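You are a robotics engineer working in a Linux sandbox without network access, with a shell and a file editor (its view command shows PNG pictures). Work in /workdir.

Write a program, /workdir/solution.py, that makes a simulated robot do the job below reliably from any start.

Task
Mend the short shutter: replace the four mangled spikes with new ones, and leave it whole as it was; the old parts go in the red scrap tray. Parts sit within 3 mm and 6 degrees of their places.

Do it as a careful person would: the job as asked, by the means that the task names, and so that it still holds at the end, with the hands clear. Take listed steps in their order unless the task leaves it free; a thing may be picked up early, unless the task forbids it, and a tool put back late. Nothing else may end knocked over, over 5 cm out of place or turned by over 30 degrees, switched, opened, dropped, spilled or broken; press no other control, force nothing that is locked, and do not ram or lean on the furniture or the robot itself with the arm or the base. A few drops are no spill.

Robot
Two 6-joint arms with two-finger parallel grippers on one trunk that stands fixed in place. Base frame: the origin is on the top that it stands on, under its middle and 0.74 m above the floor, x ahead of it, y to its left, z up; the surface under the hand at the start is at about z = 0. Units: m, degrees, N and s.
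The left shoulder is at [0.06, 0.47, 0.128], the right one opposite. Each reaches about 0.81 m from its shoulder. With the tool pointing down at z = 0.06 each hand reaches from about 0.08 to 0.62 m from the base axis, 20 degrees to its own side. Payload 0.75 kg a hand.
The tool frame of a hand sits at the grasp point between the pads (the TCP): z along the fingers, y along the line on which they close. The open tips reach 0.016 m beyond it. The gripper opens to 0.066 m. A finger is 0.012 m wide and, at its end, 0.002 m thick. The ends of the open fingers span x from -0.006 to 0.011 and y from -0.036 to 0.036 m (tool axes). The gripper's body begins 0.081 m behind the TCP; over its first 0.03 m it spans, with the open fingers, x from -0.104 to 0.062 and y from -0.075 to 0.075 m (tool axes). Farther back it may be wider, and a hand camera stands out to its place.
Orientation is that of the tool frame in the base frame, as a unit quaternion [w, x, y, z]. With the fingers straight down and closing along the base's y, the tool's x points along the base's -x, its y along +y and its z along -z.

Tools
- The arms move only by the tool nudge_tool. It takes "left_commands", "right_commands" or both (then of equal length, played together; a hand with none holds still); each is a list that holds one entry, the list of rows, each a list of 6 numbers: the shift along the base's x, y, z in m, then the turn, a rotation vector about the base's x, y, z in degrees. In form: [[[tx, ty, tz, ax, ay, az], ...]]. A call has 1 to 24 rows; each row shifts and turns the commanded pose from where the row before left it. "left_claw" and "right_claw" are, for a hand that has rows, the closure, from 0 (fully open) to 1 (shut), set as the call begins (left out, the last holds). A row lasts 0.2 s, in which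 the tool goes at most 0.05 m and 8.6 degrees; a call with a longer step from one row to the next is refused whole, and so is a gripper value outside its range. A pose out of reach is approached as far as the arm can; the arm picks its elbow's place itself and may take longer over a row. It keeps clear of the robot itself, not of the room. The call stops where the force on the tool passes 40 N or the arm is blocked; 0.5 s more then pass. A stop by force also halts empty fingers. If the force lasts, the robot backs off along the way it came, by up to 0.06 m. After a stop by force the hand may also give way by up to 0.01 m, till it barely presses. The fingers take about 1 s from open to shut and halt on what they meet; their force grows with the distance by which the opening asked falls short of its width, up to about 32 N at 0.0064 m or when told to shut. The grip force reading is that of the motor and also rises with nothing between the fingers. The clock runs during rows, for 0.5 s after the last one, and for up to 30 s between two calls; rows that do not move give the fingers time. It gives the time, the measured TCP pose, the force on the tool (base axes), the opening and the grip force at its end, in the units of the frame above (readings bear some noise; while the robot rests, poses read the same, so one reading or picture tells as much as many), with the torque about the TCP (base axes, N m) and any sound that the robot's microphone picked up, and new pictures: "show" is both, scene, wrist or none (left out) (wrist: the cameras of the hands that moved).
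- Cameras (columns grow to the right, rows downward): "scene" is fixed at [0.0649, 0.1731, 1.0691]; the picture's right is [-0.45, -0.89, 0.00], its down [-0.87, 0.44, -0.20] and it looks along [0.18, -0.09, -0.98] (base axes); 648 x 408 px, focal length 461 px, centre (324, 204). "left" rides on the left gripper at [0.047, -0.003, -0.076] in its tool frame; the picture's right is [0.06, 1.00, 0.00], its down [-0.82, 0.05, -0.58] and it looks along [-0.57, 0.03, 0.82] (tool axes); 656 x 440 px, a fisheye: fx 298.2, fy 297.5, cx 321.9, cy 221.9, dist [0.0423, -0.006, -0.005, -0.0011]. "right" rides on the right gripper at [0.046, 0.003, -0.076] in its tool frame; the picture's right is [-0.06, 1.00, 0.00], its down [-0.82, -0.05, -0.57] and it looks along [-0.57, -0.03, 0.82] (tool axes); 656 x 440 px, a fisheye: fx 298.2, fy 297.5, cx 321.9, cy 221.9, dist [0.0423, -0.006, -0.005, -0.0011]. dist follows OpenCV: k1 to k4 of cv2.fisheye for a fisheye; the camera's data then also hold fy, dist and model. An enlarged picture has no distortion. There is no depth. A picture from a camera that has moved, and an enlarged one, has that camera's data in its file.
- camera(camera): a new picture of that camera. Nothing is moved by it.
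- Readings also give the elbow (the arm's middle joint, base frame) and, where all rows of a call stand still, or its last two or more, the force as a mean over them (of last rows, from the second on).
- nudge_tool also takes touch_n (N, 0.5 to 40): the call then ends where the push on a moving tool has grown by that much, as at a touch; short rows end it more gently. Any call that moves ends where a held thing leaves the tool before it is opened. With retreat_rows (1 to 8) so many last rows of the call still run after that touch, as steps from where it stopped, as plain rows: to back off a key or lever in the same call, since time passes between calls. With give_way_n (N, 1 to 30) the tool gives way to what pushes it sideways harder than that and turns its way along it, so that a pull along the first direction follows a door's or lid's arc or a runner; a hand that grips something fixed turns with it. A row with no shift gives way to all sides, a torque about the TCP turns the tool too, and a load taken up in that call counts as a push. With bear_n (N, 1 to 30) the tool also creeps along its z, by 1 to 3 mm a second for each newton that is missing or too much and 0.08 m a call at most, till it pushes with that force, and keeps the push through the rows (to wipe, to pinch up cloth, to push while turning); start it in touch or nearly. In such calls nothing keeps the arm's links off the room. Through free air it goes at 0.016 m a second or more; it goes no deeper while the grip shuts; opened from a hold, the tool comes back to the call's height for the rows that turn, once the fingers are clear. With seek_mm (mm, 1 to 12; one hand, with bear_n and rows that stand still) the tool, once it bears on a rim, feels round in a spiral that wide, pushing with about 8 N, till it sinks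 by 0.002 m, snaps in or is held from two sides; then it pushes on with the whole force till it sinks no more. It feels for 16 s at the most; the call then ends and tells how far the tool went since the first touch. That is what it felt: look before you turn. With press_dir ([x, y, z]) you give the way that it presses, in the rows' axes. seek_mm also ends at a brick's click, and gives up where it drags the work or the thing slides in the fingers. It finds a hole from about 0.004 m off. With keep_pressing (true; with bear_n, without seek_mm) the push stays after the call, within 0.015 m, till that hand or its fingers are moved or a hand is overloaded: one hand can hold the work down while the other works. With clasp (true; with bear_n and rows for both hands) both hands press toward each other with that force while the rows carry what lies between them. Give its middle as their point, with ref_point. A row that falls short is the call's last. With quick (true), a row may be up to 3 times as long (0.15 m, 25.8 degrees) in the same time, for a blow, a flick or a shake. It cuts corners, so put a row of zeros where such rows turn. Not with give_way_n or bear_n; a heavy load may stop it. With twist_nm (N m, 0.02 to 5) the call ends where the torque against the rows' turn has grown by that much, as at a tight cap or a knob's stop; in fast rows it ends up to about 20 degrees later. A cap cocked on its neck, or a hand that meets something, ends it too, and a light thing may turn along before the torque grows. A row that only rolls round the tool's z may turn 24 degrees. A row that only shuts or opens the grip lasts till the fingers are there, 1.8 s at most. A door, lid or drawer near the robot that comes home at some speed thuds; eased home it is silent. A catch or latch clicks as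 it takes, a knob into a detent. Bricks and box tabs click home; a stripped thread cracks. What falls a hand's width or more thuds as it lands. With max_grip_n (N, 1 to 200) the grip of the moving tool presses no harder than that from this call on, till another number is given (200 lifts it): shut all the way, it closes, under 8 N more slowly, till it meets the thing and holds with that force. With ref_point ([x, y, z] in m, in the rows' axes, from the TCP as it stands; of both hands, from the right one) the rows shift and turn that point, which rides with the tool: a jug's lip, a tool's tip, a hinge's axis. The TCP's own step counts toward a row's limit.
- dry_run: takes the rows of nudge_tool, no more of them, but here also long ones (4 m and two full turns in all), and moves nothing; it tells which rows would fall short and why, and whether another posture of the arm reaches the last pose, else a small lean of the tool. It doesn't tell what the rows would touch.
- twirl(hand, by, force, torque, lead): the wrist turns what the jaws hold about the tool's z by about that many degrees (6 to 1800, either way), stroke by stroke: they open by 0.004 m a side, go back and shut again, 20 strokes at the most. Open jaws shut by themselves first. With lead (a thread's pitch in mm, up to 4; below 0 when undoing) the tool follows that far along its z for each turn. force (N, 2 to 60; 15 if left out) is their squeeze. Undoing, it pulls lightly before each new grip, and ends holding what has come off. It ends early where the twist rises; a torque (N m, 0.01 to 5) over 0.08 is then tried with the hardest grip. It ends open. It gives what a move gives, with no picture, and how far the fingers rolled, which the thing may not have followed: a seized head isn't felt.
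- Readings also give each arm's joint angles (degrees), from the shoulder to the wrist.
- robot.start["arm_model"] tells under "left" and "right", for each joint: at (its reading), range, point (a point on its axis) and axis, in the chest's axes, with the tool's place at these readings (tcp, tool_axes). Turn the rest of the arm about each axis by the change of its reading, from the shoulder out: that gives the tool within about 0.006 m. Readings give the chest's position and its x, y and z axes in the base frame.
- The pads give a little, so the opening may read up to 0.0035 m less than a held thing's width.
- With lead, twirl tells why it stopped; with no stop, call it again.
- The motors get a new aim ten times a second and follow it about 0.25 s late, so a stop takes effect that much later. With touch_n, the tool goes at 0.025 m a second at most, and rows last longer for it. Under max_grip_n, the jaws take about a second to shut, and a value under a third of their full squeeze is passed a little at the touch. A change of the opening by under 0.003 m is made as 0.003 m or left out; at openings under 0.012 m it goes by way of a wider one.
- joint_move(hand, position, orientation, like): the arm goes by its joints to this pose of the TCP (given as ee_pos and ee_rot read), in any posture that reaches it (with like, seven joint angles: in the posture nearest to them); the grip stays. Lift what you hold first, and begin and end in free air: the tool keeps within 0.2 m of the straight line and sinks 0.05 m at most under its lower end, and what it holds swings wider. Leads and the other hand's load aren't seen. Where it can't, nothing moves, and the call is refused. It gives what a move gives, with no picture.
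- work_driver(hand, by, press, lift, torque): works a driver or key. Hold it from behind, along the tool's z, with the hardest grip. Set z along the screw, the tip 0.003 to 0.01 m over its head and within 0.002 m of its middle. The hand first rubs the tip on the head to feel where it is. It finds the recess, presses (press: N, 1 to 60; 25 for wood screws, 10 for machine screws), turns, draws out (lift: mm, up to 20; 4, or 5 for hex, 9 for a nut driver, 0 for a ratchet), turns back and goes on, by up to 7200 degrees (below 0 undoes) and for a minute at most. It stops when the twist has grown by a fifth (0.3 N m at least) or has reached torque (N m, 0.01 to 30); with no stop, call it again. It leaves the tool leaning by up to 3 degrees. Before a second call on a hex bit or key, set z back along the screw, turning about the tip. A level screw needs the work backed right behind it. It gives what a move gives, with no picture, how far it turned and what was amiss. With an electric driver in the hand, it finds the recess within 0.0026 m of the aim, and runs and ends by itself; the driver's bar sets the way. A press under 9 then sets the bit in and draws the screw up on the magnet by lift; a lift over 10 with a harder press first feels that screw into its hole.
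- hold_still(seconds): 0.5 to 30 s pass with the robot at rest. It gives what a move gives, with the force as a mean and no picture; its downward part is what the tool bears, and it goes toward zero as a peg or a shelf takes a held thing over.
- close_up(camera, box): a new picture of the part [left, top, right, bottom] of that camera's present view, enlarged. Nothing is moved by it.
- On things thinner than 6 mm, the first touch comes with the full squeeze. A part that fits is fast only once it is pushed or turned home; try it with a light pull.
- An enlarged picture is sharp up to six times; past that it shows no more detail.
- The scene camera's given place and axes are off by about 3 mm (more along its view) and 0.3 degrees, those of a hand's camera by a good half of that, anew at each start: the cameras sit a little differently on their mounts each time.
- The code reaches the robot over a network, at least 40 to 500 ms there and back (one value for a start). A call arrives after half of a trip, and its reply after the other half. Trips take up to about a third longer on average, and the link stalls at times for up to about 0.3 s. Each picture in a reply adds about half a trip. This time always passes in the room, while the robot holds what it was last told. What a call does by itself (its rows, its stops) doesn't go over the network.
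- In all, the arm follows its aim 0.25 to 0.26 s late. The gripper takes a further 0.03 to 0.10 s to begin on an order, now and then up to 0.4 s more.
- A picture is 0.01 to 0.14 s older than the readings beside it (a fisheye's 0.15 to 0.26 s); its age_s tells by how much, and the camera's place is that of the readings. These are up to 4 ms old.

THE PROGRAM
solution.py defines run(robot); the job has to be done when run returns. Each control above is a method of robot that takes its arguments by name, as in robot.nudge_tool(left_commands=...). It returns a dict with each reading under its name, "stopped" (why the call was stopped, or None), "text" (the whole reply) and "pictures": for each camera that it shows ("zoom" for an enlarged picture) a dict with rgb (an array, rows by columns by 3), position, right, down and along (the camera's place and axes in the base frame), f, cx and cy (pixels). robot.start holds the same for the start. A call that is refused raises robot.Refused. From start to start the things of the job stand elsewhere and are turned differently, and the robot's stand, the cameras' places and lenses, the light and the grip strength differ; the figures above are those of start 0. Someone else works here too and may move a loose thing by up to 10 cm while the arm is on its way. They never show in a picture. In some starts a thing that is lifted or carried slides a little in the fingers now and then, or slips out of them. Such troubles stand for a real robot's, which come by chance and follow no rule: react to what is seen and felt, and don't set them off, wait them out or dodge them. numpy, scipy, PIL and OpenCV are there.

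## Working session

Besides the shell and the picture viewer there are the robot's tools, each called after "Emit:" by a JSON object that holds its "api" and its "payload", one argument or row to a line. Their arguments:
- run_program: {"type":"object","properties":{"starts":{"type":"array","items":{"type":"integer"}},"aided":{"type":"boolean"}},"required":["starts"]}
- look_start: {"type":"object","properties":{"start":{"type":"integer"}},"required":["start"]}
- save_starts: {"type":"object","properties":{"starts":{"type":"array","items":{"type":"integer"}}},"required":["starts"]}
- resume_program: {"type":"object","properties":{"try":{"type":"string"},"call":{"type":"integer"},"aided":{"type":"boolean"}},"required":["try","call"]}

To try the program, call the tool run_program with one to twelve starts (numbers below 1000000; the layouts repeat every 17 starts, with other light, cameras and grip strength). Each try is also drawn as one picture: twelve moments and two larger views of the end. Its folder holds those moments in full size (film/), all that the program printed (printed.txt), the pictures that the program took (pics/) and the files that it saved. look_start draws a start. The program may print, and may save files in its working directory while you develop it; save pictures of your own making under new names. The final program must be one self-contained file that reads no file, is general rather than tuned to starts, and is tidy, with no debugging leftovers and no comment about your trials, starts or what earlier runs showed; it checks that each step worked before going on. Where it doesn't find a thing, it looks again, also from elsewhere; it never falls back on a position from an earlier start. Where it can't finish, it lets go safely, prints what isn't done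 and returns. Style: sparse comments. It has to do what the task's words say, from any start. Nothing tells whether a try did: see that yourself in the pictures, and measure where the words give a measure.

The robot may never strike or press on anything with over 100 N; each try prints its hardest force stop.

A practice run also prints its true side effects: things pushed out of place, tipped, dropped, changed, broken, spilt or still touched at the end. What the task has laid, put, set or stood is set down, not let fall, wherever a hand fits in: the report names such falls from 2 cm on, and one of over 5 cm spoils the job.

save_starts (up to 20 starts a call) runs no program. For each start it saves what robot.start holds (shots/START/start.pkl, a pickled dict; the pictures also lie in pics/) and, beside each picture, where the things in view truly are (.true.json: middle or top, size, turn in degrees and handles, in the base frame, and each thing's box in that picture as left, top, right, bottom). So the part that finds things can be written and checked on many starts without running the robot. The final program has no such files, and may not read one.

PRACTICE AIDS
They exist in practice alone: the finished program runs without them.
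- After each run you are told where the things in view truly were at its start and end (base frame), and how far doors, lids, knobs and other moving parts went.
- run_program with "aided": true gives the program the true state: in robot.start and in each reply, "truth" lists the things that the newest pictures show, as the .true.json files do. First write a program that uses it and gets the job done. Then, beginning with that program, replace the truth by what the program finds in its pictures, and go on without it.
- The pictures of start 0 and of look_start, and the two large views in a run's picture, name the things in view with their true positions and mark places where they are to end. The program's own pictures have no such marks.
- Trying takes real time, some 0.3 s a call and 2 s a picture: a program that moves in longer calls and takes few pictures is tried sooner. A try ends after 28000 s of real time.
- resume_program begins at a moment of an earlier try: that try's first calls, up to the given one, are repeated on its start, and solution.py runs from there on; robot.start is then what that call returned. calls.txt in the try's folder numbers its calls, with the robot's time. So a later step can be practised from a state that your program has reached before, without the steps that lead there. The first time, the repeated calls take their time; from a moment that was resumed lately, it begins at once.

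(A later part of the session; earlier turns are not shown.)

```bash
cd /workdir; cat dev/dbg.py | head -90; for d in runs/027_*; do echo == $d; cat $d/printed.txt | head -3; grep -h -i -E "trouble|slip|stop" $d/log.txt | head -5; grep -h offtray $d/log.txt | tr '\n' ' '; echo; grep -h clutter $d/log.txt | tr '\n' ' '; echo; done
```

```text
import pickle, time, traceback, sys
np.set_printoptions(precision=2, suppress=True, linewidth=200)
_U = np.r_[[1000] * 3, [57.3] * 3]
_log = open('log.txt', 'w')
_n = [0, 0]
_D = {}
def note(*a):
    print(*[('%.2f' % x) if isinstance(x, (float, np.floating)) else x for x in a], file=_log, flush=True)
def save(name, view, **more):
    pickle.dump(dict(pose=view.pose, image=view.raw, focal=view.focal, middle=view.middle, size=view.size, fisheye=view.fisheye, **more), open(name + '.pkl', 'wb'))
_vi = View.__init__
def vi(self, picture, pose):
    _vi(self, picture, pose); self.raw = cv2.imencode('.jpg', np.asarray(picture['rgb'], np.uint8)[:, :, ::-1], [1, 97])[1]
View.__init__ = vi
_cmd = Arm.command
def command(self, rows, **o):
    real = self.robot
    class Spy:
        def nudge_tool(_, **k):
            r = real.nudge_tool(**k); _n[0] += 1
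            P = self.kin.tool(self.kin.angles(r[self.side + '_joint angles'], r[self.side + '_ee_pos']))
            note('   ', _n[0], self.side[0], 't', r['time_s'], 'n', len(rows), 'p', (1000 * P[:3, 3]).round(1), 'yaw %.0f ln %.1f' % (heading(P[:3, 1]) - 90, angle_between(P[:3, 2], -UP)), 'F', r[self.side + '_wrist_force'], 'g %.1f' % (1000 * r[self.side + '_finger_gap']),
                 'b%d' % o['bear_n'] if 'bear_n' in o else '', 'HEARD ' + str(r['heard']) if 'heard' in r else '', 'STOP ' + r['stopped'][:110] if r['stopped'] else '', 'SHORT' if any('out of reach' in l for l in r['text'].split('\n')) else '')
            if 'truth' in r and o.get('show'): note('    truth', [(t['name'][0], t['centre'], t.get('tilt'), t.get('yaw')) for t in r['truth'] if t['name'].endswith(' spike') and (t.get('tilt', 0) > 2 or t['centre'][2] > 0.0465)])
            return r
    self.robot = Spy()
    try: return _cmd(self, rows, **o)
    finally: self.robot = real
Arm.command = command
def _pic(kind, v, **more):
    _n[1] += 1; name = 'v%03d_%s' % (_n[1], kind); save(name, v, **more); return name
def _spy(name, show=None):
    f = globals()[name]
    def g(*a, **k):
        r = f(*a, **k); _D[name] = r
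        if show: show(r, *a)
        return r
    globals()[name] = g
for _f in ('fit_edges', 'seek_head', 'seek_axis', 'fit_spike'): _spy(_f)
_mm = lambda v: None if v is None else 1000 * v
_spy('fit_held', lambda r, v, t, h: note('held', _mm(None if r is None else r[:3, 3]), None if r is None else np.array([swing_of(r), swing_of(h), 57.3 * r[1, 2]]), _D['seek_axis'][1], _D['fit_spike'][1]))
_spy('fit_standing', lambda r, v, h: note('standing', _mm(None if r is None else r[:3, 3] - h), _D['seek_head'][1], _D['fit_spike'][1]))
_spy('fit_lying', lambda r, v, m, w, c: note('lying', _mm(m), heading(w), '->', _mm(None if r is None else r[:3, 3]), None if r is None else heading(r[:3, 2])))
_spy('likely_places', lambda r, *a: note('likely', *[_mm(p[:2]).round() for p in r[:10]]))
_spy('off_tray', lambda r, v, e, y: note('offtray %.2f' % r, np.abs(red_votes(v.at([e + lane(y)]))).sum()))
_spy('find_hole', lambda r, v, h: r is not None and note('hole', _mm(r - h)))
_spy('hole_state', lambda r, v, h: note('state', r, _D.get('fit_spike', (0, 0))[1]))
_spy('clutter', lambda r, v, t: note('clutter %.3f' % r, _mm(t[:2, 3])))
_look, _zoom, _scene, _appr = Arm.look, Arm.zoom, Job.scene, Arm.approach
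def look(self, sh):
    v = _look(self, sh); r = _D.get('fit_edges', (np.zeros(6), 0, 0, 0))
    note('  look', _pic(self.side[0], v, tool=self.pose, shutter=sh, held=self.held), v.anchored, r[2], r[3], r[0] * _U[:len(r[0])]); return v
def zoom(self, *a):
    v = _zoom(self, *a); _n[0] += 1; note('  zoom', _pic('z', v, tool=self.pose, held=self.held)); return v
def scene(self):
    v = _scene(self); _n[0] += 1; note('  scene', _pic('s', v)); return v
def approach(self, pose, point, *a):
    _appr(self, pose, point, *a); note('approached', 1000 * (carry(self.pose, point) - carry(pose, point)), np.degrees(step_between(self.pose, pose)[3:]))
Arm.look, Arm.zoom, Job.scene, Arm.approach = look, zoom, scene, approach
_count = {}
_hooks = {}
def _wrap(name):
    f = getattr(Job, name)
    def g(self, *a, **k):
        _count[name] = _count.get(name, 0) + 1
        note('==', name, _count[name], *[x.side if isinstance(x, Arm) else x for x in a if not isinstance(x, (View, list)) and not callable(x) and np.size(x) < 5])
        try:
            if (name, _count[name]) in _hooks: _hooks[name, _count[name]](self, *a)
            return f(self, *a, **k)
        except Exception as e:
            if not hasattr(e, 'told'): note('TROUBLE', name, type(e).__name__, e); e.told = True
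            raise
    g.__name__ = name; setattr(Job, name, g)
for _f in ('locate', 'calibrate', 'pull', 'lay', 'lay_on_panel', 'scrap', 'pick_up', 'supply', 'fetch', 'insert', 'press', 'park', 'withdraw', 'gather', 'right_up', 'spot', 'retire', 'has_landed'):
    _wrap(_f)
== runs/027_start301581
offtray 0.00 40.00 offtray 0.00 15.00 offtray 0.03 38.00 offtray 0.00 39.00 
clutter 0.034 [ 422. -154.] clutter 0.069 [ 422. -154.] clutter 0.109 [ 422. -154.] clutter 0.163 [ 422. -154.] 
== runs/027_start416435
offtray 0.00 42.00 offtray 0.00 25.00 offtray 0.05 38.00 offtray 0.00 46.00 
clutter 0.043 [ 274. -202.] clutter 0.093 [ 274. -202.] clutter 0.144 [ 274. -202.] clutter 0.217 [ 274. -202.] 
== runs/027_start710974
offtray 0.00 45.00 offtray 0.00 30.00 offtray 0.00 49.00 offtray 0.05 38.00 
clutter 0.063 [ 326. -214.] clutter 0.122 [ 326. -214.] clutter 0.251 [ 330. -214.] clutter 0.274 [ 330. -214.] 
== runs/027_start743435
offtray 0.00 50.00 offtray 0.00 27.00 offtray 0.06 32.00 offtray 0.12 42.00 
clutter 0.041 [ 446. -242.] clutter 0.098 [ 446. -242.] clutter 0.152 [ 450. -242.] clutter 0.210 [ 450. -242.] 
== runs/027_start786238
offtray 0.00 45.00 offtray 0.00 27.00 offtray 0.05 40.00 offtray 0.00 28.00 
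clutter 0.041 [ 418. -202.] clutter 0.075 [ 418. -202.] clutter 0.125 [ 418. -206.] clutter 0.185 [ 418. -206.] 
== runs/027_start841320
offtray 0.00 45.00 offtray 0.00 30.00 offtray 0.00 51.00 offtray 0.00 38.00 
clutter 0.038 [ 342. -222.] clutter 0.079 [ 346. -222.] clutter 0.129 [ 346. -222.] clutter 0.170 [ 346. -222.] 
== runs/027_start843423
offtray 0.00 45.00 offtray 0.00 20.00 offtray 0.00 47.00 offtray 0.09 32.00 
clutter 0.046 [ 326. -174.] clutter 0.097 [ 330. -174.] clutter 0.153 [ 330. -174.] clutter 0.224 [ 330. -174.] 
== runs/027_start902925
offtray 0.00 45.00 offtray 0.00 45.00 offtray 0.00 38.00 offtray 0.00 29.00 
clutter 0.033 [ 298. -306.] clutter 0.081 [ 298. -306.] clutter 0.126 [ 298. -306.] clutter 0.173 [ 298. -306.] 
== runs/027_start954539
offtray 0.00 40.00 offtray 0.00 23.00 offtray 0.00 38.00 offtray 0.03 30.00 
clutter 0.042 [ 434. -234.] clutter 0.089 [ 434. -234.] clutter 0.128 [ 438. -234.] clutter 0.160 [ 438. -234.] 
```

View /workdir/runs/027_start902925/film.png

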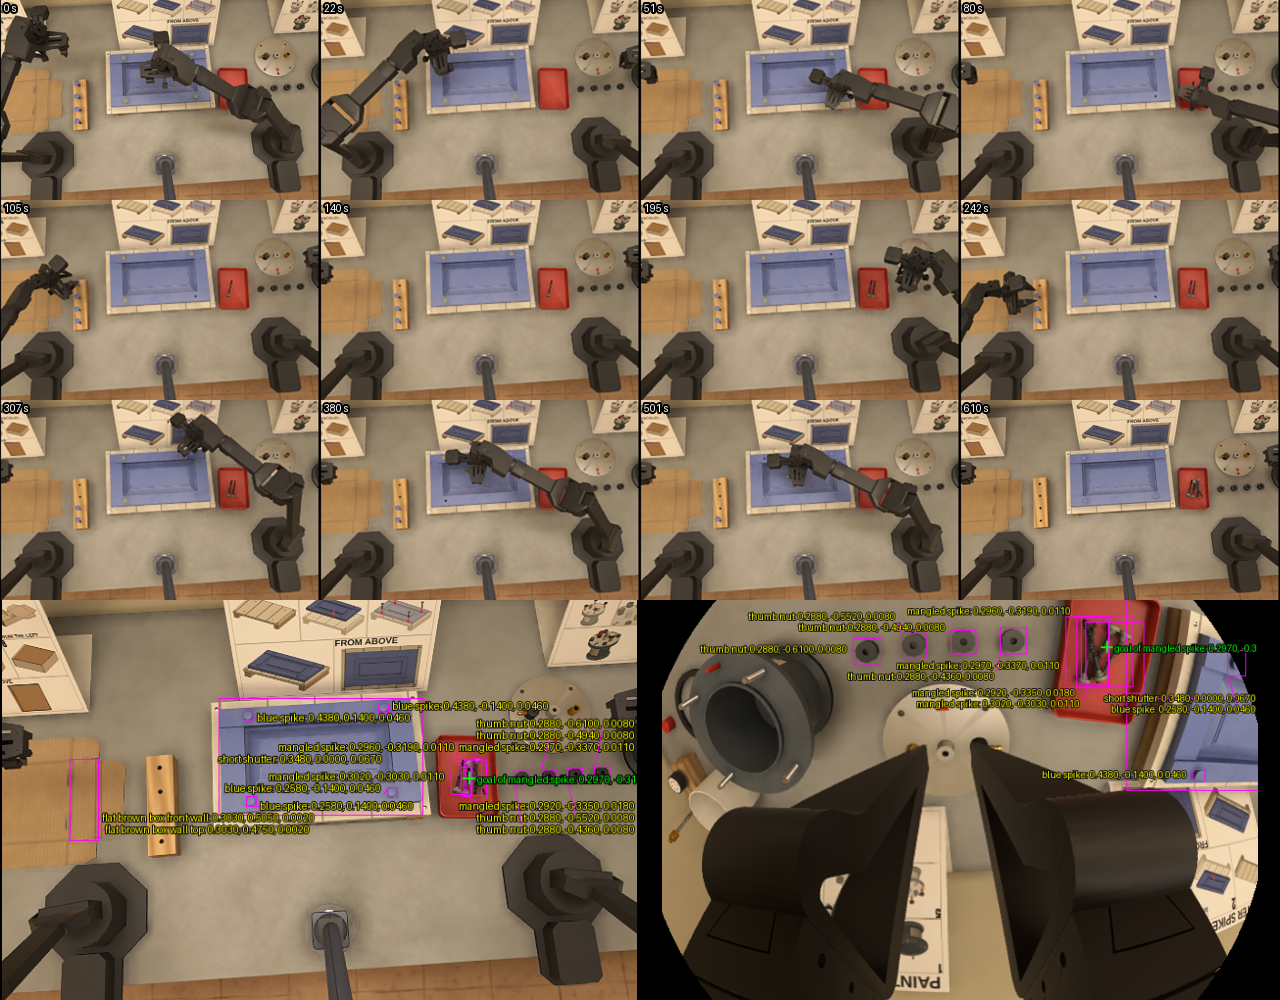

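Emit:
{"api": "run_program", "payload": {
  "starts": [607521,49310,953252,535767,881514,294471,740042,74782]
}}

```text
start 607521: the program ran to its end; ended at 630 s after 301 calls; force stops 0; side effects: none; picture: runs/028_start607521/film.png
truly, at the start (base frame, m): short shutter middle [0.348, 0.1, 0.067], turned -90.0 degrees; blue spike middle [0.353, 0.447, 0.045], turned -107.0 degrees; blue spike middle [0.401, 0.433, 0.045], turned -107.0 degrees; blue spike middle [0.451, 0.418, 0.045], turned -107.0 degrees; blue spike middle [0.503, 0.402, 0.045], turned -107.0 degrees; mangled spike middle [0.258, 0.24, 0.046], turned -90.0 degrees; mangled spike middle [0.438, 0.24, 0.046], turned -90.0 degrees; mangled spike middle [0.258, -0.04, 0.046], turned -90.0 degrees; mangled spike middle [0.438, -0.04, 0.046], turned -90.0 degrees; spike tray top [0.281, -0.229, 0.004], turned -84.0 degrees; tank cover middle [0.433, -0.425, 0.02], turned -90.0 degrees; thumb nut middle [0.288, -0.452, 0.008], turned -90.0 degrees; thumb nut middle [0.288, -0.51, 0.008], turned -90.0 degrees; thumb nut middle [0.288, -0.394, 0.008], turned -90.0 degrees; paint tank middle [0.328, -0.645, 0.071], turned -90.0 degrees; thumb nut middle [0.288, -0.336, 0.008], turned -90.0 degrees
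truly, at the end (base frame, m): short shutter middle [0.348, 0.1, 0.067], turned -90.0 degrees; blue spike middle [0.438, 0.24, 0.046], turned -107.0 degrees; blue spike middle [0.258, 0.24, 0.046], turned -145.0 degrees; blue spike middle [0.438, -0.04, 0.046], turned 177.0 degrees; blue spike middle [0.258, -0.04, 0.046], turned -175.0 degrees; mangled spike middle [0.289, -0.268, 0.011], turned -87.0 degrees; mangled spike middle [0.286, -0.236, 0.011], turned 98.0 degrees; mangled spike middle [0.28, -0.249, 0.011], turned 112.0 degrees; mangled spike middle [0.28, -0.213, 0.011], turned -81.0 degrees; spike tray top [0.282, -0.229, 0.004], turned -84.0 degrees; thumb nut middle [0.288, -0.51, 0.008], turned -90.0 degrees; paint tank middle [0.328, -0.645, 0.071], turned -90.0 degrees; thumb nut middle [0.288, -0.452, 0.008], turned -90.0 degrees; flat brown box inner wall middle [0.303, 0.546, 0.002], turned to -0.0 degrees (shut 90.0, open 0.0); thumb nut middle [0.288, -0.394, 0.008], turned -90.0 degrees; flat brown box wall top middle [0.303, 0.575, 0.002], turned to -0.0 degrees (shut 90.0, open 0.0)
truly, parts that move: flat brown box inner wall turns from 90 (shut) to 0 (open) degrees: -0 at the start, -0 to -0 on the way, -0 at the end; flat brown box wall top turns from 90 (shut) to 0 (open) degrees: -0 at the start, -0 to -0 on the way, -0 at the end; flat brown box front wall turns from 90 (shut) to 0 (open) degrees: -0 at the start, -0 to -0 on the way, -0 at the end; flat brown box right front ear turns from 90 (shut) to 0 (open) degrees: -0 at the start, -0 to -0 on the way, -0 at the end; flat brown box left front ear turns from 90 (shut) to 0 (open) degrees: -0 at the start, -0 to -0 on the way, -0 at the end

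start 49310: the program ran to its end; ended at 610 s after 299 calls; force stops 0; side effects: none; picture: runs/028_start49310/film.png
truly, at the start (base frame, m): short shutter middle [0.348, 0.1, 0.067], turned -90.0 degrees; blue spike middle [0.401, 0.404, 0.045], turned -96.0 degrees; blue spike middle [0.451, 0.398, 0.045], turned -96.0 degrees; blue spike middle [0.502, 0.393, 0.045], turned -96.0 degrees; blue spike middle [0.556, 0.387, 0.045], turned -96.0 degrees; mangled spike middle [0.258, 0.24, 0.046], turned -90.0 degrees; mangled spike middle [0.438, 0.24, 0.046], turned -90.0 degrees; mangled spike middle [0.258, -0.04, 0.046], turned -90.0 degrees; mangled spike middle [0.438, -0.04, 0.046], turned -90.0 degrees; spike tray top [0.36, -0.208, 0.004], turned -97.0 degrees; tank cover middle [0.433, -0.425, 0.02], turned -90.0 degrees; thumb nut middle [0.288, -0.452, 0.008], turned -90.0 degrees; thumb nut middle [0.288, -0.51, 0.008], turned -90.0 degrees; thumb nut middle [0.288, -0.394, 0.008], turned -90.0 degrees; paint tank middle [0.328, -0.645, 0.071], turned -90.0 degrees; thumb nut middle [0.288, -0.336, 0.008], turned -90.0 degrees
truly, at the end (base frame, m): short shutter middle [0.348, 0.1, 0.067], turned -90.0 degrees; blue spike middle [0.438, 0.24, 0.046], turned -114.0 degrees; blue spike middle [0.258, 0.24, 0.046], turned -125.0 degrees; blue spike middle [0.438, -0.04, 0.046], turned -111.0 degrees; blue spike middle [0.258, -0.04, 0.046], turned -151.0 degrees; mangled spike middle [0.367, -0.181, 0.011], turned -116.0 degrees; mangled spike middle [0.362, -0.234, 0.017], turned -88.0 degrees; mangled spike middle [0.355, -0.227, 0.011], turned 100.0 degrees; mangled spike middle [0.355, -0.202, 0.011], turned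 -112.0 degrees; spike tray top [0.361, -0.208, 0.004], turned -97.0 degrees; paint tank middle [0.328, -0.645, 0.071], turned -90.0 degrees; thumb nut middle [0.288, -0.51, 0.008], turned -90.0 degrees; thumb nut middle [0.288, -0.452, 0.008], turned -90.0 degrees; flat brown box inner wall middle [0.303, 0.546, 0.002], turned to -0.0 degrees (shut 90.0, open 0.0); flat brown box wall top middle [0.303, 0.575, 0.002], turned to -0.0 degrees (shut 90.0, open 0.0); thumb nut middle [0.288, -0.394, 0.008], turned -90.0 degrees
truly, parts that move: flat brown box inner wall turns from 90 (shut) to 0 (open) degrees: -0 at the start, -0 to -0 on the way, -0 at the end; flat brown box wall top turns from 90 (shut) to 0 (open) degrees: -0 at the start, -0 to -0 on the way, -0 at the end; flat brown box front wall turns from 90 (shut) to 0 (open) degrees: -0 at the start, -0 to -0 on the way, -0 at the end; flat brown box left front ear turns from 90 (shut) to 0 (open) degrees: -0 at the start, -0 to -0 on the way, -0 at the end; flat brown box right front ear turns from 90 (shut) to 0 (open) degrees: -0 at the start, -0 to -0 on the way, -0 at the end

start 953252: the program ran to its end; ended at 692 s after 329 calls; force stops 0; side effects: none; picture: runs/028_start953252/film.png
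truly, at the start (base frame, m): short shutter middle [0.348, 0.0, 0.067], turned -90.0 degrees; blue spike middle [0.256, 0.347, 0.045], turned -92.0 degrees; blue spike middle [0.306, 0.345, 0.045], turned -92.0 degrees; blue spike middle [0.358, 0.343, 0.045], turned -92.0 degrees; blue spike middle [0.412, 0.341, 0.045], turned -92.0 degrees; mangled spike middle [0.258, 0.14, 0.046], turned -90.0 degrees; mangled spike middle [0.438, 0.14, 0.046], turned -90.0 degrees; mangled spike middle [0.258, -0.14, 0.046], turned -90.0 degrees; mangled spike middle [0.438, -0.14, 0.046], turned -90.0 degrees; spike tray top [0.366, -0.333, 0.004], turned -93.0 degrees; drilled block middle [0.333, 0.344, 0.02], turned -92.0 degrees; flat brown box inner wall middle [0.303, 0.446, 0.002], turned to -0.0 degrees (shut 90.0, open 0.0); flat brown box wall top middle [0.303, 0.475, 0.002], turned to -0.0 degrees (shut 90.0, open 0.0); leaflet middle [0.628, 0.012, 0.133], turned -88.0 degrees; flat brown box front wall middle [0.303, 0.505, 0.002], turned to -0.0 degrees (shut 90.0, open 0.0); flat brown box right front ear middle [0.416, 0.506, 0.002], turned to -0.0 degrees (shut 90.0, open 0.0)
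truly, at the end (base frame, m): short shutter middle [0.348, 0.001, 0.067], turned -90.0 degrees; blue spike middle [0.438, 0.14, 0.046], turned -144.0 degrees; blue spike middle [0.258, 0.14, 0.046], turned -154.0 degrees; blue spike middle [0.258, -0.14, 0.046], turned 179.0 degrees; blue spike middle [0.438, -0.14, 0.046], turned -96.0 degrees; mangled spike middle [0.369, -0.352, 0.011], turned 98.0 degrees; mangled spike middle [0.369, -0.315, 0.011], turned 86.0 degrees; mangled spike middle [0.359, -0.328, 0.011], turned -115.0 degrees; mangled spike middle [0.362, -0.36, 0.011], turned 66.0 degrees; spike tray top [0.367, -0.333, 0.004], turned -93.0 degrees; thumb nut middle [0.288, -0.494, 0.008], turned -90.0 degrees; thumb nut middle [0.288, -0.552, 0.008], turned -90.0 degrees; thumb nut middle [0.288, -0.436, 0.008], turned -90.0 degrees; flat brown box front wall middle [0.303, 0.505, 0.002], turned to -0.0 degrees (shut 90.0, open 0.0); flat brown box wall top middle [0.303, 0.475, 0.002], turned to -0.0 degrees (shut 90.0, open 0.0); flat brown box inner wall middle [0.303, 0.446, 0.002], turned to -0.0 degrees (shut 90.0, open 0.0)
truly, parts that move: flat brown box inner wall turns from 90 (shut) to 0 (open) degrees: -0 at the start, -0 to -0 on the way, -0 at the end; flat brown box wall top turns from 90 (shut) to 0 (open) degrees: -0 at the start, -0 to -0 on the way, -0 at the end; flat brown box front wall turns from 90 (shut) to 0 (open) degrees: -0 at the start, -0 to -0 on the way, -0 at the end; flat brown box right front ear turns from 90 (shut) to 0 (open) degrees: -0 at the start, -0 to -0 on the way, -0 at the end; flat brown box left front ear turns from 90 (shut) to 0 (open) degrees: -0 at the start, -0 to -0 on the way, -0 at the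 end

start 535767: the program ran to its end; ended at 657 s after 320 calls; force stops 0; side effects: none; picture: runs/028_start535767/film.png
truly, at the start (base frame, m): short shutter middle [0.348, 0.05, 0.067], turned -90.0 degrees; blue spike middle [0.165, 0.312, 0.045], turned -85.0 degrees; blue spike middle [0.214, 0.317, 0.045], turned -85.0 degrees; blue spike middle [0.266, 0.322, 0.045], turned -85.0 degrees; blue spike middle [0.32, 0.327, 0.045], turned -85.0 degrees; mangled spike middle [0.258, 0.19, 0.046], turned -90.0 degrees; mangled spike middle [0.438, 0.19, 0.046], turned -90.0 degrees; mangled spike middle [0.258, -0.09, 0.046], turned -90.0 degrees; mangled spike middle [0.438, -0.09, 0.046], turned -90.0 degrees; spike tray top [0.46, -0.246, 0.004], turned -87.0 degrees; drilled block middle [0.241, 0.319, 0.02], turned -85.0 degrees; leaflet middle [0.62, 0.064, 0.133], turned -93.0 degrees; red scrap tray middle [0.46, -0.246, 0.014], turned -87.0 degrees; flat brown box inner wall middle [0.303, 0.496, 0.002], turned to -0.0 degrees (shut 90.0, open 0.0); flat brown box wall top middle [0.303, 0.525, 0.002], turned to -0.0 degrees (shut 90.0, open 0.0); flat brown box front wall middle [0.303, 0.555, 0.002], turned to -0.0 degrees (shut 90.0, open 0.0)
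truly, at the end (base frame, m): short shutter middle [0.348, 0.05, 0.067], turned -90.0 degrees; blue spike middle [0.438, 0.19, 0.046], turned -10.0 degrees; blue spike middle [0.258, 0.19, 0.046], turned -143.0 degrees; blue spike middle [0.258, -0.09, 0.046], turned -69.0 degrees; blue spike middle [0.438, -0.09, 0.046], turned -149.0 degrees; mangled spike middle [0.463, -0.277, 0.011], turned -101.0 degrees; mangled spike middle [0.466, -0.264, 0.012], turned 86.0 degrees; mangled spike middle [0.462, -0.251, 0.011], turned -123.0 degrees; mangled spike middle [0.467, -0.231, 0.011], turned -95.0 degrees; spike tray top [0.461, -0.246, 0.004], turned -87.0 degrees; thumb nut middle [0.288, -0.502, 0.008], turned -90.0 degrees; thumb nut middle [0.288, -0.56, 0.008], turned -90.0 degrees; thumb nut middle [0.288, -0.444, 0.008], turned -90.0 degrees; flat brown box inner wall middle [0.303, 0.496, 0.002], turned to -0.0 degrees (shut 90.0, open 0.0); flat brown box wall top middle [0.303, 0.525, 0.002], turned to -0.0 degrees (shut 90.0, open 0.0); flat brown box front wall middle [0.303, 0.555, 0.002], turned to -0.0 degrees (shut 90.0, open 0.0)
truly, parts that move: flat brown box inner wall turns from 90 (shut) to 0 (open) degrees: -0 at the start, -0 to -0 on the way, -0 at the end; flat brown box wall top turns from 90 (shut) to 0 (open) degrees: -0 at the start, -0 to -0 on the way, -0 at the end; flat brown box front wall turns from 90 (shut) to 0 (open) degrees: -0 at the start, -0 to -0 on the way, -0 at the end; flat brown box left front ear turns from 90 (shut) to 0 (open) degrees: -0 at the start, -0 to -0 on the way, -0 at the end; flat brown box right front ear turns from 90 (shut) to 0 (open) degrees: -0 at the start, -0 to -0 on the way, -0 at the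 end

start 881514: the program ran to its end; ended at 544 s after 298 calls; force stops 0; side effects: none; picture: runs/028_start881514/film.png
truly, at the start (base frame, m): short shutter middle [0.348, 0.05, 0.067], turned -90.0 degrees; blue spike middle [0.262, 0.356, 0.045], turned -65.0 degrees; blue spike middle [0.307, 0.376, 0.045], turned -65.0 degrees; blue spike middle [0.354, 0.398, 0.045], turned -65.0 degrees; blue spike middle [0.404, 0.421, 0.045], turned -65.0 degrees; mangled spike middle [0.258, 0.19, 0.046], turned -90.0 degrees; mangled spike middle [0.438, 0.19, 0.046], turned -90.0 degrees; mangled spike middle [0.258, -0.09, 0.046], turned -90.0 degrees; mangled spike middle [0.438, -0.09, 0.046], turned -90.0 degrees; spike tray top [0.382, -0.274, 0.004], turned -80.0 degrees; tank cover middle [0.433, -0.475, 0.02], turned -90.0 degrees; thumb nut middle [0.288, -0.444, 0.008], turned -90.0 degrees; thumb nut middle [0.288, -0.502, 0.008], turned -90.0 degrees; thumb nut middle [0.288, -0.386, 0.008], turned -90.0 degrees; thumb nut middle [0.288, -0.56, 0.008], turned -90.0 degrees; paint tank middle [0.328, -0.695, 0.071], turned -90.0 degrees
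truly, at the end (base frame, m): short shutter middle [0.348, 0.05, 0.067], turned -90.0 degrees; blue spike middle [0.438, 0.19, 0.046], turned -117.0 degrees; blue spike middle [0.258, 0.19, 0.046], turned -117.0 degrees; blue spike middle [0.438, -0.09, 0.046], turned -82.0 degrees; blue spike middle [0.258, -0.09, 0.046], turned -101.0 degrees; mangled spike middle [0.391, -0.299, 0.011], turned -97.0 degrees; mangled spike middle [0.377, -0.244, 0.011], turned 97.0 degrees; mangled spike middle [0.373, -0.273, 0.011], turned -120.0 degrees; mangled spike middle [0.382, -0.288, 0.011], turned 88.0 degrees; spike tray top [0.383, -0.274, 0.004], turned -80.0 degrees; thumb nut middle [0.288, -0.502, 0.008], turned -90.0 degrees; thumb nut middle [0.288, -0.444, 0.008], turned -90.0 degrees; thumb nut middle [0.288, -0.56, 0.008], turned -90.0 degrees; flat brown box inner wall middle [0.303, 0.496, 0.002], turned to -0.0 degrees (shut 90.0, open 0.0); flat brown box wall top middle [0.303, 0.525, 0.002], turned to -0.0 degrees (shut 90.0, open 0.0); flat brown box front wall middle [0.303, 0.555, 0.002], turned to -0.0 degrees (shut 90.0, open 0.0)
truly, parts that move: flat brown box inner wall turns from 90 (shut) to 0 (open) degrees: -0 at the start, -0 to -0 on the way, -0 at the end; flat brown box wall top turns from 90 (shut) to 0 (open) degrees: -0 at the start, -0 to -0 on the way, -0 at the end; flat brown box front wall turns from 90 (shut) to 0 (open) degrees: -0 at the start, -0 to -0 on the way, -0 at the end; flat brown box left front ear turns from 90 (shut) to 0 (open) degrees: -0 at the start, -0 to -0 on the way, -0 at the end; flat brown box right front ear turns from 90 (shut) to 0 (open) degrees: -0 at the start, -0 to -0 on the way, -0 at the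 end; flat brown box right side turns from 90 (shut) to 0 (open) degrees: -0 at the start, -0 to -0 on the way, -0 at the end

start 294471: the program ran to its end; ended at 546 s after 308 calls; force stops 0; side effects: none; picture: runs/028_start294471/film.png
truly, at the start (base frame, m): short shutter middle [0.348, 0.15, 0.067], turned -90.0 degrees; blue spike middle [0.397, 0.415, 0.045], turned -78.0 degrees; blue spike middle [0.446, 0.425, 0.045], turned -78.0 degrees; blue spike middle [0.497, 0.435, 0.045], turned -78.0 degrees; blue spike middle [0.55, 0.446, 0.045], turned -78.0 degrees; mangled spike middle [0.258, 0.29, 0.046], turned -90.0 degrees; mangled spike middle [0.438, 0.29, 0.046], turned -90.0 degrees; mangled spike middle [0.258, 0.01, 0.046], turned -90.0 degrees; mangled spike middle [0.438, 0.01, 0.046], turned -90.0 degrees; spike tray top [0.364, -0.181, 0.004], turned -95.0 degrees; paint tank middle [0.328, -0.595, 0.071], turned -90.0 degrees; thumb nut middle [0.288, -0.46, 0.008], turned -90.0 degrees; tank cover middle [0.433, -0.375, 0.02], turned -90.0 degrees; thumb nut middle [0.288, -0.402, 0.008], turned -90.0 degrees; thumb nut middle [0.288, -0.344, 0.008], turned -90.0 degrees; thumb nut middle [0.288, -0.286, 0.008], turned -90.0 degrees
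truly, at the end (base frame, m): short shutter middle [0.348, 0.151, 0.067], turned -90.0 degrees; blue spike middle [0.438, 0.29, 0.046], turned -105.0 degrees; blue spike middle [0.258, 0.29, 0.046], turned -104.0 degrees; blue spike middle [0.438, 0.01, 0.046], turned -157.0 degrees; blue spike middle [0.258, 0.01, 0.046], turned -140.0 degrees; mangled spike middle [0.363, -0.209, 0.011], turned 86.0 degrees; mangled spike middle [0.364, -0.178, 0.011], turned 100.0 degrees; mangled spike middle [0.364, -0.195, 0.011], turned -103.0 degrees; mangled spike middle [0.364, -0.154, 0.011], turned -99.0 degrees; spike tray top [0.365, -0.181, 0.004], turned -95.0 degrees; paint tank middle [0.328, -0.595, 0.071], turned -90.0 degrees; thumb nut middle [0.288, -0.46, 0.008], turned -90.0 degrees; thumb nut middle [0.288, -0.402, 0.008], turned -90.0 degrees; flat brown box inner wall middle [0.303, 0.596, 0.002], turned to -0.0 degrees (shut 90.0, open 0.0); flat brown box wall top middle [0.303, 0.625, 0.002], turned to -0.0 degrees (shut 90.0, open 0.0); thumb nut middle [0.288, -0.344, 0.008], turned -90.0 degrees
truly, parts that move: flat brown box inner wall turns from 90 (shut) to 0 (open) degrees: -0 at the start, -0 to -0 on the way, -0 at the end; flat brown box wall top turns from 90 (shut) to 0 (open) degrees: -0 at the start, -0 to -0 on the way, -0 at the end; flat brown box front wall turns from 90 (shut) to 0 (open) degrees: -0 at the start, -0 to -0 on the way, -0 at the end; flat brown box right front ear turns from 90 (shut) to 0 (open) degrees: -0 at the start, -0 to -0 on the way, -0 at the end

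start 740042: the program ran to its end; ended at 531 s after 300 calls; force stops 0; side effects: none; picture: runs/028_start740042/film.png
truly, at the start (base frame, m): short shutter middle [0.348, 0.1, 0.067], turned -90.0 degrees; blue spike middle [0.243, 0.442, 0.045], turned -114.0 degrees; blue spike middle [0.289, 0.422, 0.045], turned -114.0 degrees; blue spike middle [0.336, 0.401, 0.045], turned -114.0 degrees; blue spike middle [0.386, 0.378, 0.045], turned -114.0 degrees; mangled spike middle [0.258, 0.24, 0.046], turned -90.0 degrees; mangled spike middle [0.438, 0.24, 0.046], turned -90.0 degrees; mangled spike middle [0.258, -0.04, 0.046], turned -90.0 degrees; mangled spike middle [0.438, -0.04, 0.046], turned -90.0 degrees; spike tray top [0.416, -0.238, 0.004], turned -84.0 degrees; tank cover middle [0.433, -0.425, 0.02], turned -90.0 degrees; thumb nut middle [0.288, -0.452, 0.008], turned -90.0 degrees; thumb nut middle [0.288, -0.51, 0.008], turned -90.0 degrees; thumb nut middle [0.288, -0.394, 0.008], turned -90.0 degrees; paint tank middle [0.328, -0.645, 0.071], turned -90.0 degrees; thumb nut middle [0.288, -0.336, 0.008], turned -90.0 degrees
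truly, at the end (base frame, m): short shutter middle [0.348, 0.1, 0.067], turned -90.0 degrees; blue spike middle [0.438, 0.24, 0.046], turned -86.0 degrees; blue spike middle [0.258, 0.24, 0.046], turned -180.0 degrees; blue spike middle [0.438, -0.04, 0.046], turned -171.0 degrees; blue spike middle [0.258, -0.04, 0.046], turned 153.0 degrees; mangled spike middle [0.425, -0.282, 0.011], turned -85.0 degrees; mangled spike middle [0.415, -0.237, 0.011], turned -111.0 degrees; mangled spike middle [0.414, -0.218, 0.011], turned -110.0 degrees; mangled spike middle [0.417, -0.252, 0.011], turned 87.0 degrees; spike tray top [0.416, -0.237, 0.004], turned -84.0 degrees; paint tank middle [0.328, -0.645, 0.071], turned -90.0 degrees; thumb nut middle [0.288, -0.51, 0.008], turned -90.0 degrees; thumb nut middle [0.288, -0.452, 0.008], turned -90.0 degrees; drilled block middle [0.315, 0.409, 0.02], turned -115.0 degrees; flat brown box inner wall middle [0.303, 0.546, 0.002], turned to -0.0 degrees (shut 90.0, open 0.0); flat brown box wall top middle [0.303, 0.575, 0.002], turned to -0.0 degrees (shut 90.0, open 0.0)
truly, parts that move: flat brown box inner wall turns from 90 (shut) to 0 (open) degrees: -0 at the start, -0 to -0 on the way, -0 at the end; flat brown box wall top turns from 90 (shut) to 0 (open) degrees: -0 at the start, -0 to -0 on the way, -0 at the end; flat brown box front wall turns from 90 (shut) to 0 (open) degrees: -0 at the start, -0 to -0 on the way, -0 at the end; flat brown box left front ear turns from 90 (shut) to 0 (open) degrees: -0 at the start, -0 to -0 on the way, -0 at the end; flat brown box right front ear turns from 90 (shut) to 0 (open) degrees: -0 at the start, -0 to -0 on the way, -0 at the end

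start 74782: the program ran to its end; ended at 611 s after 323 calls; force stops 0; side effects: none; picture: runs/028_start74782/film.png
truly, at the start (base frame, m): short shutter middle [0.348, 0.0, 0.067], turned -90.0 degrees; blue spike middle [0.188, 0.319, 0.045], turned -108.0 degrees; blue spike middle [0.235, 0.304, 0.045], turned -108.0 degrees; blue spike middle [0.285, 0.289, 0.045], turned -108.0 degrees; blue spike middle [0.337, 0.272, 0.045], turned -108.0 degrees; mangled spike middle [0.258, 0.14, 0.046], turned -90.0 degrees; mangled spike middle [0.438, 0.14, 0.046], turned -90.0 degrees; mangled spike middle [0.258, -0.14, 0.046], turned -90.0 degrees; mangled spike middle [0.438, -0.14, 0.046], turned -90.0 degrees; spike tray top [0.254, -0.31, 0.004], turned -104.0 degrees; drilled block middle [0.261, 0.296, 0.02], turned -108.0 degrees; flat brown box inner wall middle [0.303, 0.446, 0.002], turned to -0.0 degrees (shut 90.0, open 0.0); flat brown box wall top middle [0.303, 0.475, 0.002], turned to -0.0 degrees (shut 90.0, open 0.0); flat brown box front wall middle [0.303, 0.505, 0.002], turned to -0.0 degrees (shut 90.0, open 0.0); red scrap tray middle [0.254, -0.31, 0.014], turned -104.0 degrees; flat brown box right front ear middle [0.416, 0.506, 0.002], turned to -0.0 degrees (shut 90.0, open 0.0)
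truly, at the end (base frame, m): short shutter middle [0.348, 0.0, 0.067], turned -90.0 degrees; blue spike middle [0.438, 0.14, 0.046], turned -58.0 degrees; blue spike middle [0.258, 0.14, 0.046], turned -90.0 degrees; blue spike middle [0.258, -0.14, 0.046], turned -160.0 degrees; blue spike middle [0.438, -0.14, 0.046], turned 111.0 degrees; mangled spike middle [0.245, -0.334, 0.011], turned 80.0 degrees; mangled spike middle [0.262, -0.286, 0.011], turned -79.0 degrees; mangled spike middle [0.249, -0.314, 0.011], turned -106.0 degrees; mangled spike middle [0.256, -0.277, 0.011], turned -114.0 degrees; spike tray top [0.255, -0.31, 0.004], turned -104.0 degrees; thumb nut middle [0.288, -0.494, 0.008], turned -90.0 degrees; thumb nut middle [0.288, -0.552, 0.008], turned -90.0 degrees; thumb nut middle [0.288, -0.436, 0.008], turned -90.0 degrees; thumb nut middle [0.288, -0.61, 0.008], turned -90.0 degrees; flat brown box front wall middle [0.303, 0.505, 0.002], turned to -0.0 degrees (shut 90.0, open 0.0); flat brown box wall top middle [0.303, 0.475, 0.002], turned to -0.0 degrees (shut 90.0, open 0.0)
truly, parts that move: flat brown box inner wall turns from 90 (shut) to 0 (open) degrees: -0 at the start, -0 to -0 on the way, -0 at the end; flat brown box wall top turns from 90 (shut) to 0 (open) degrees: -0 at the start, -0 to -0 on the way, -0 at the end; flat brown box front wall turns from 90 (shut) to 0 (open) degrees: -0 at the start, -0 to -0 on the way, -0 at the end; flat brown box right front ear turns from 90 (shut) to 0 (open) degrees: -0 at the start, -0 to -0 on the way, -0 at the end; flat brown box left front ear turns from 90 (shut) to 0 (open) degrees: -0 at the start, -0 to -0 on the way, -0 at the end
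```

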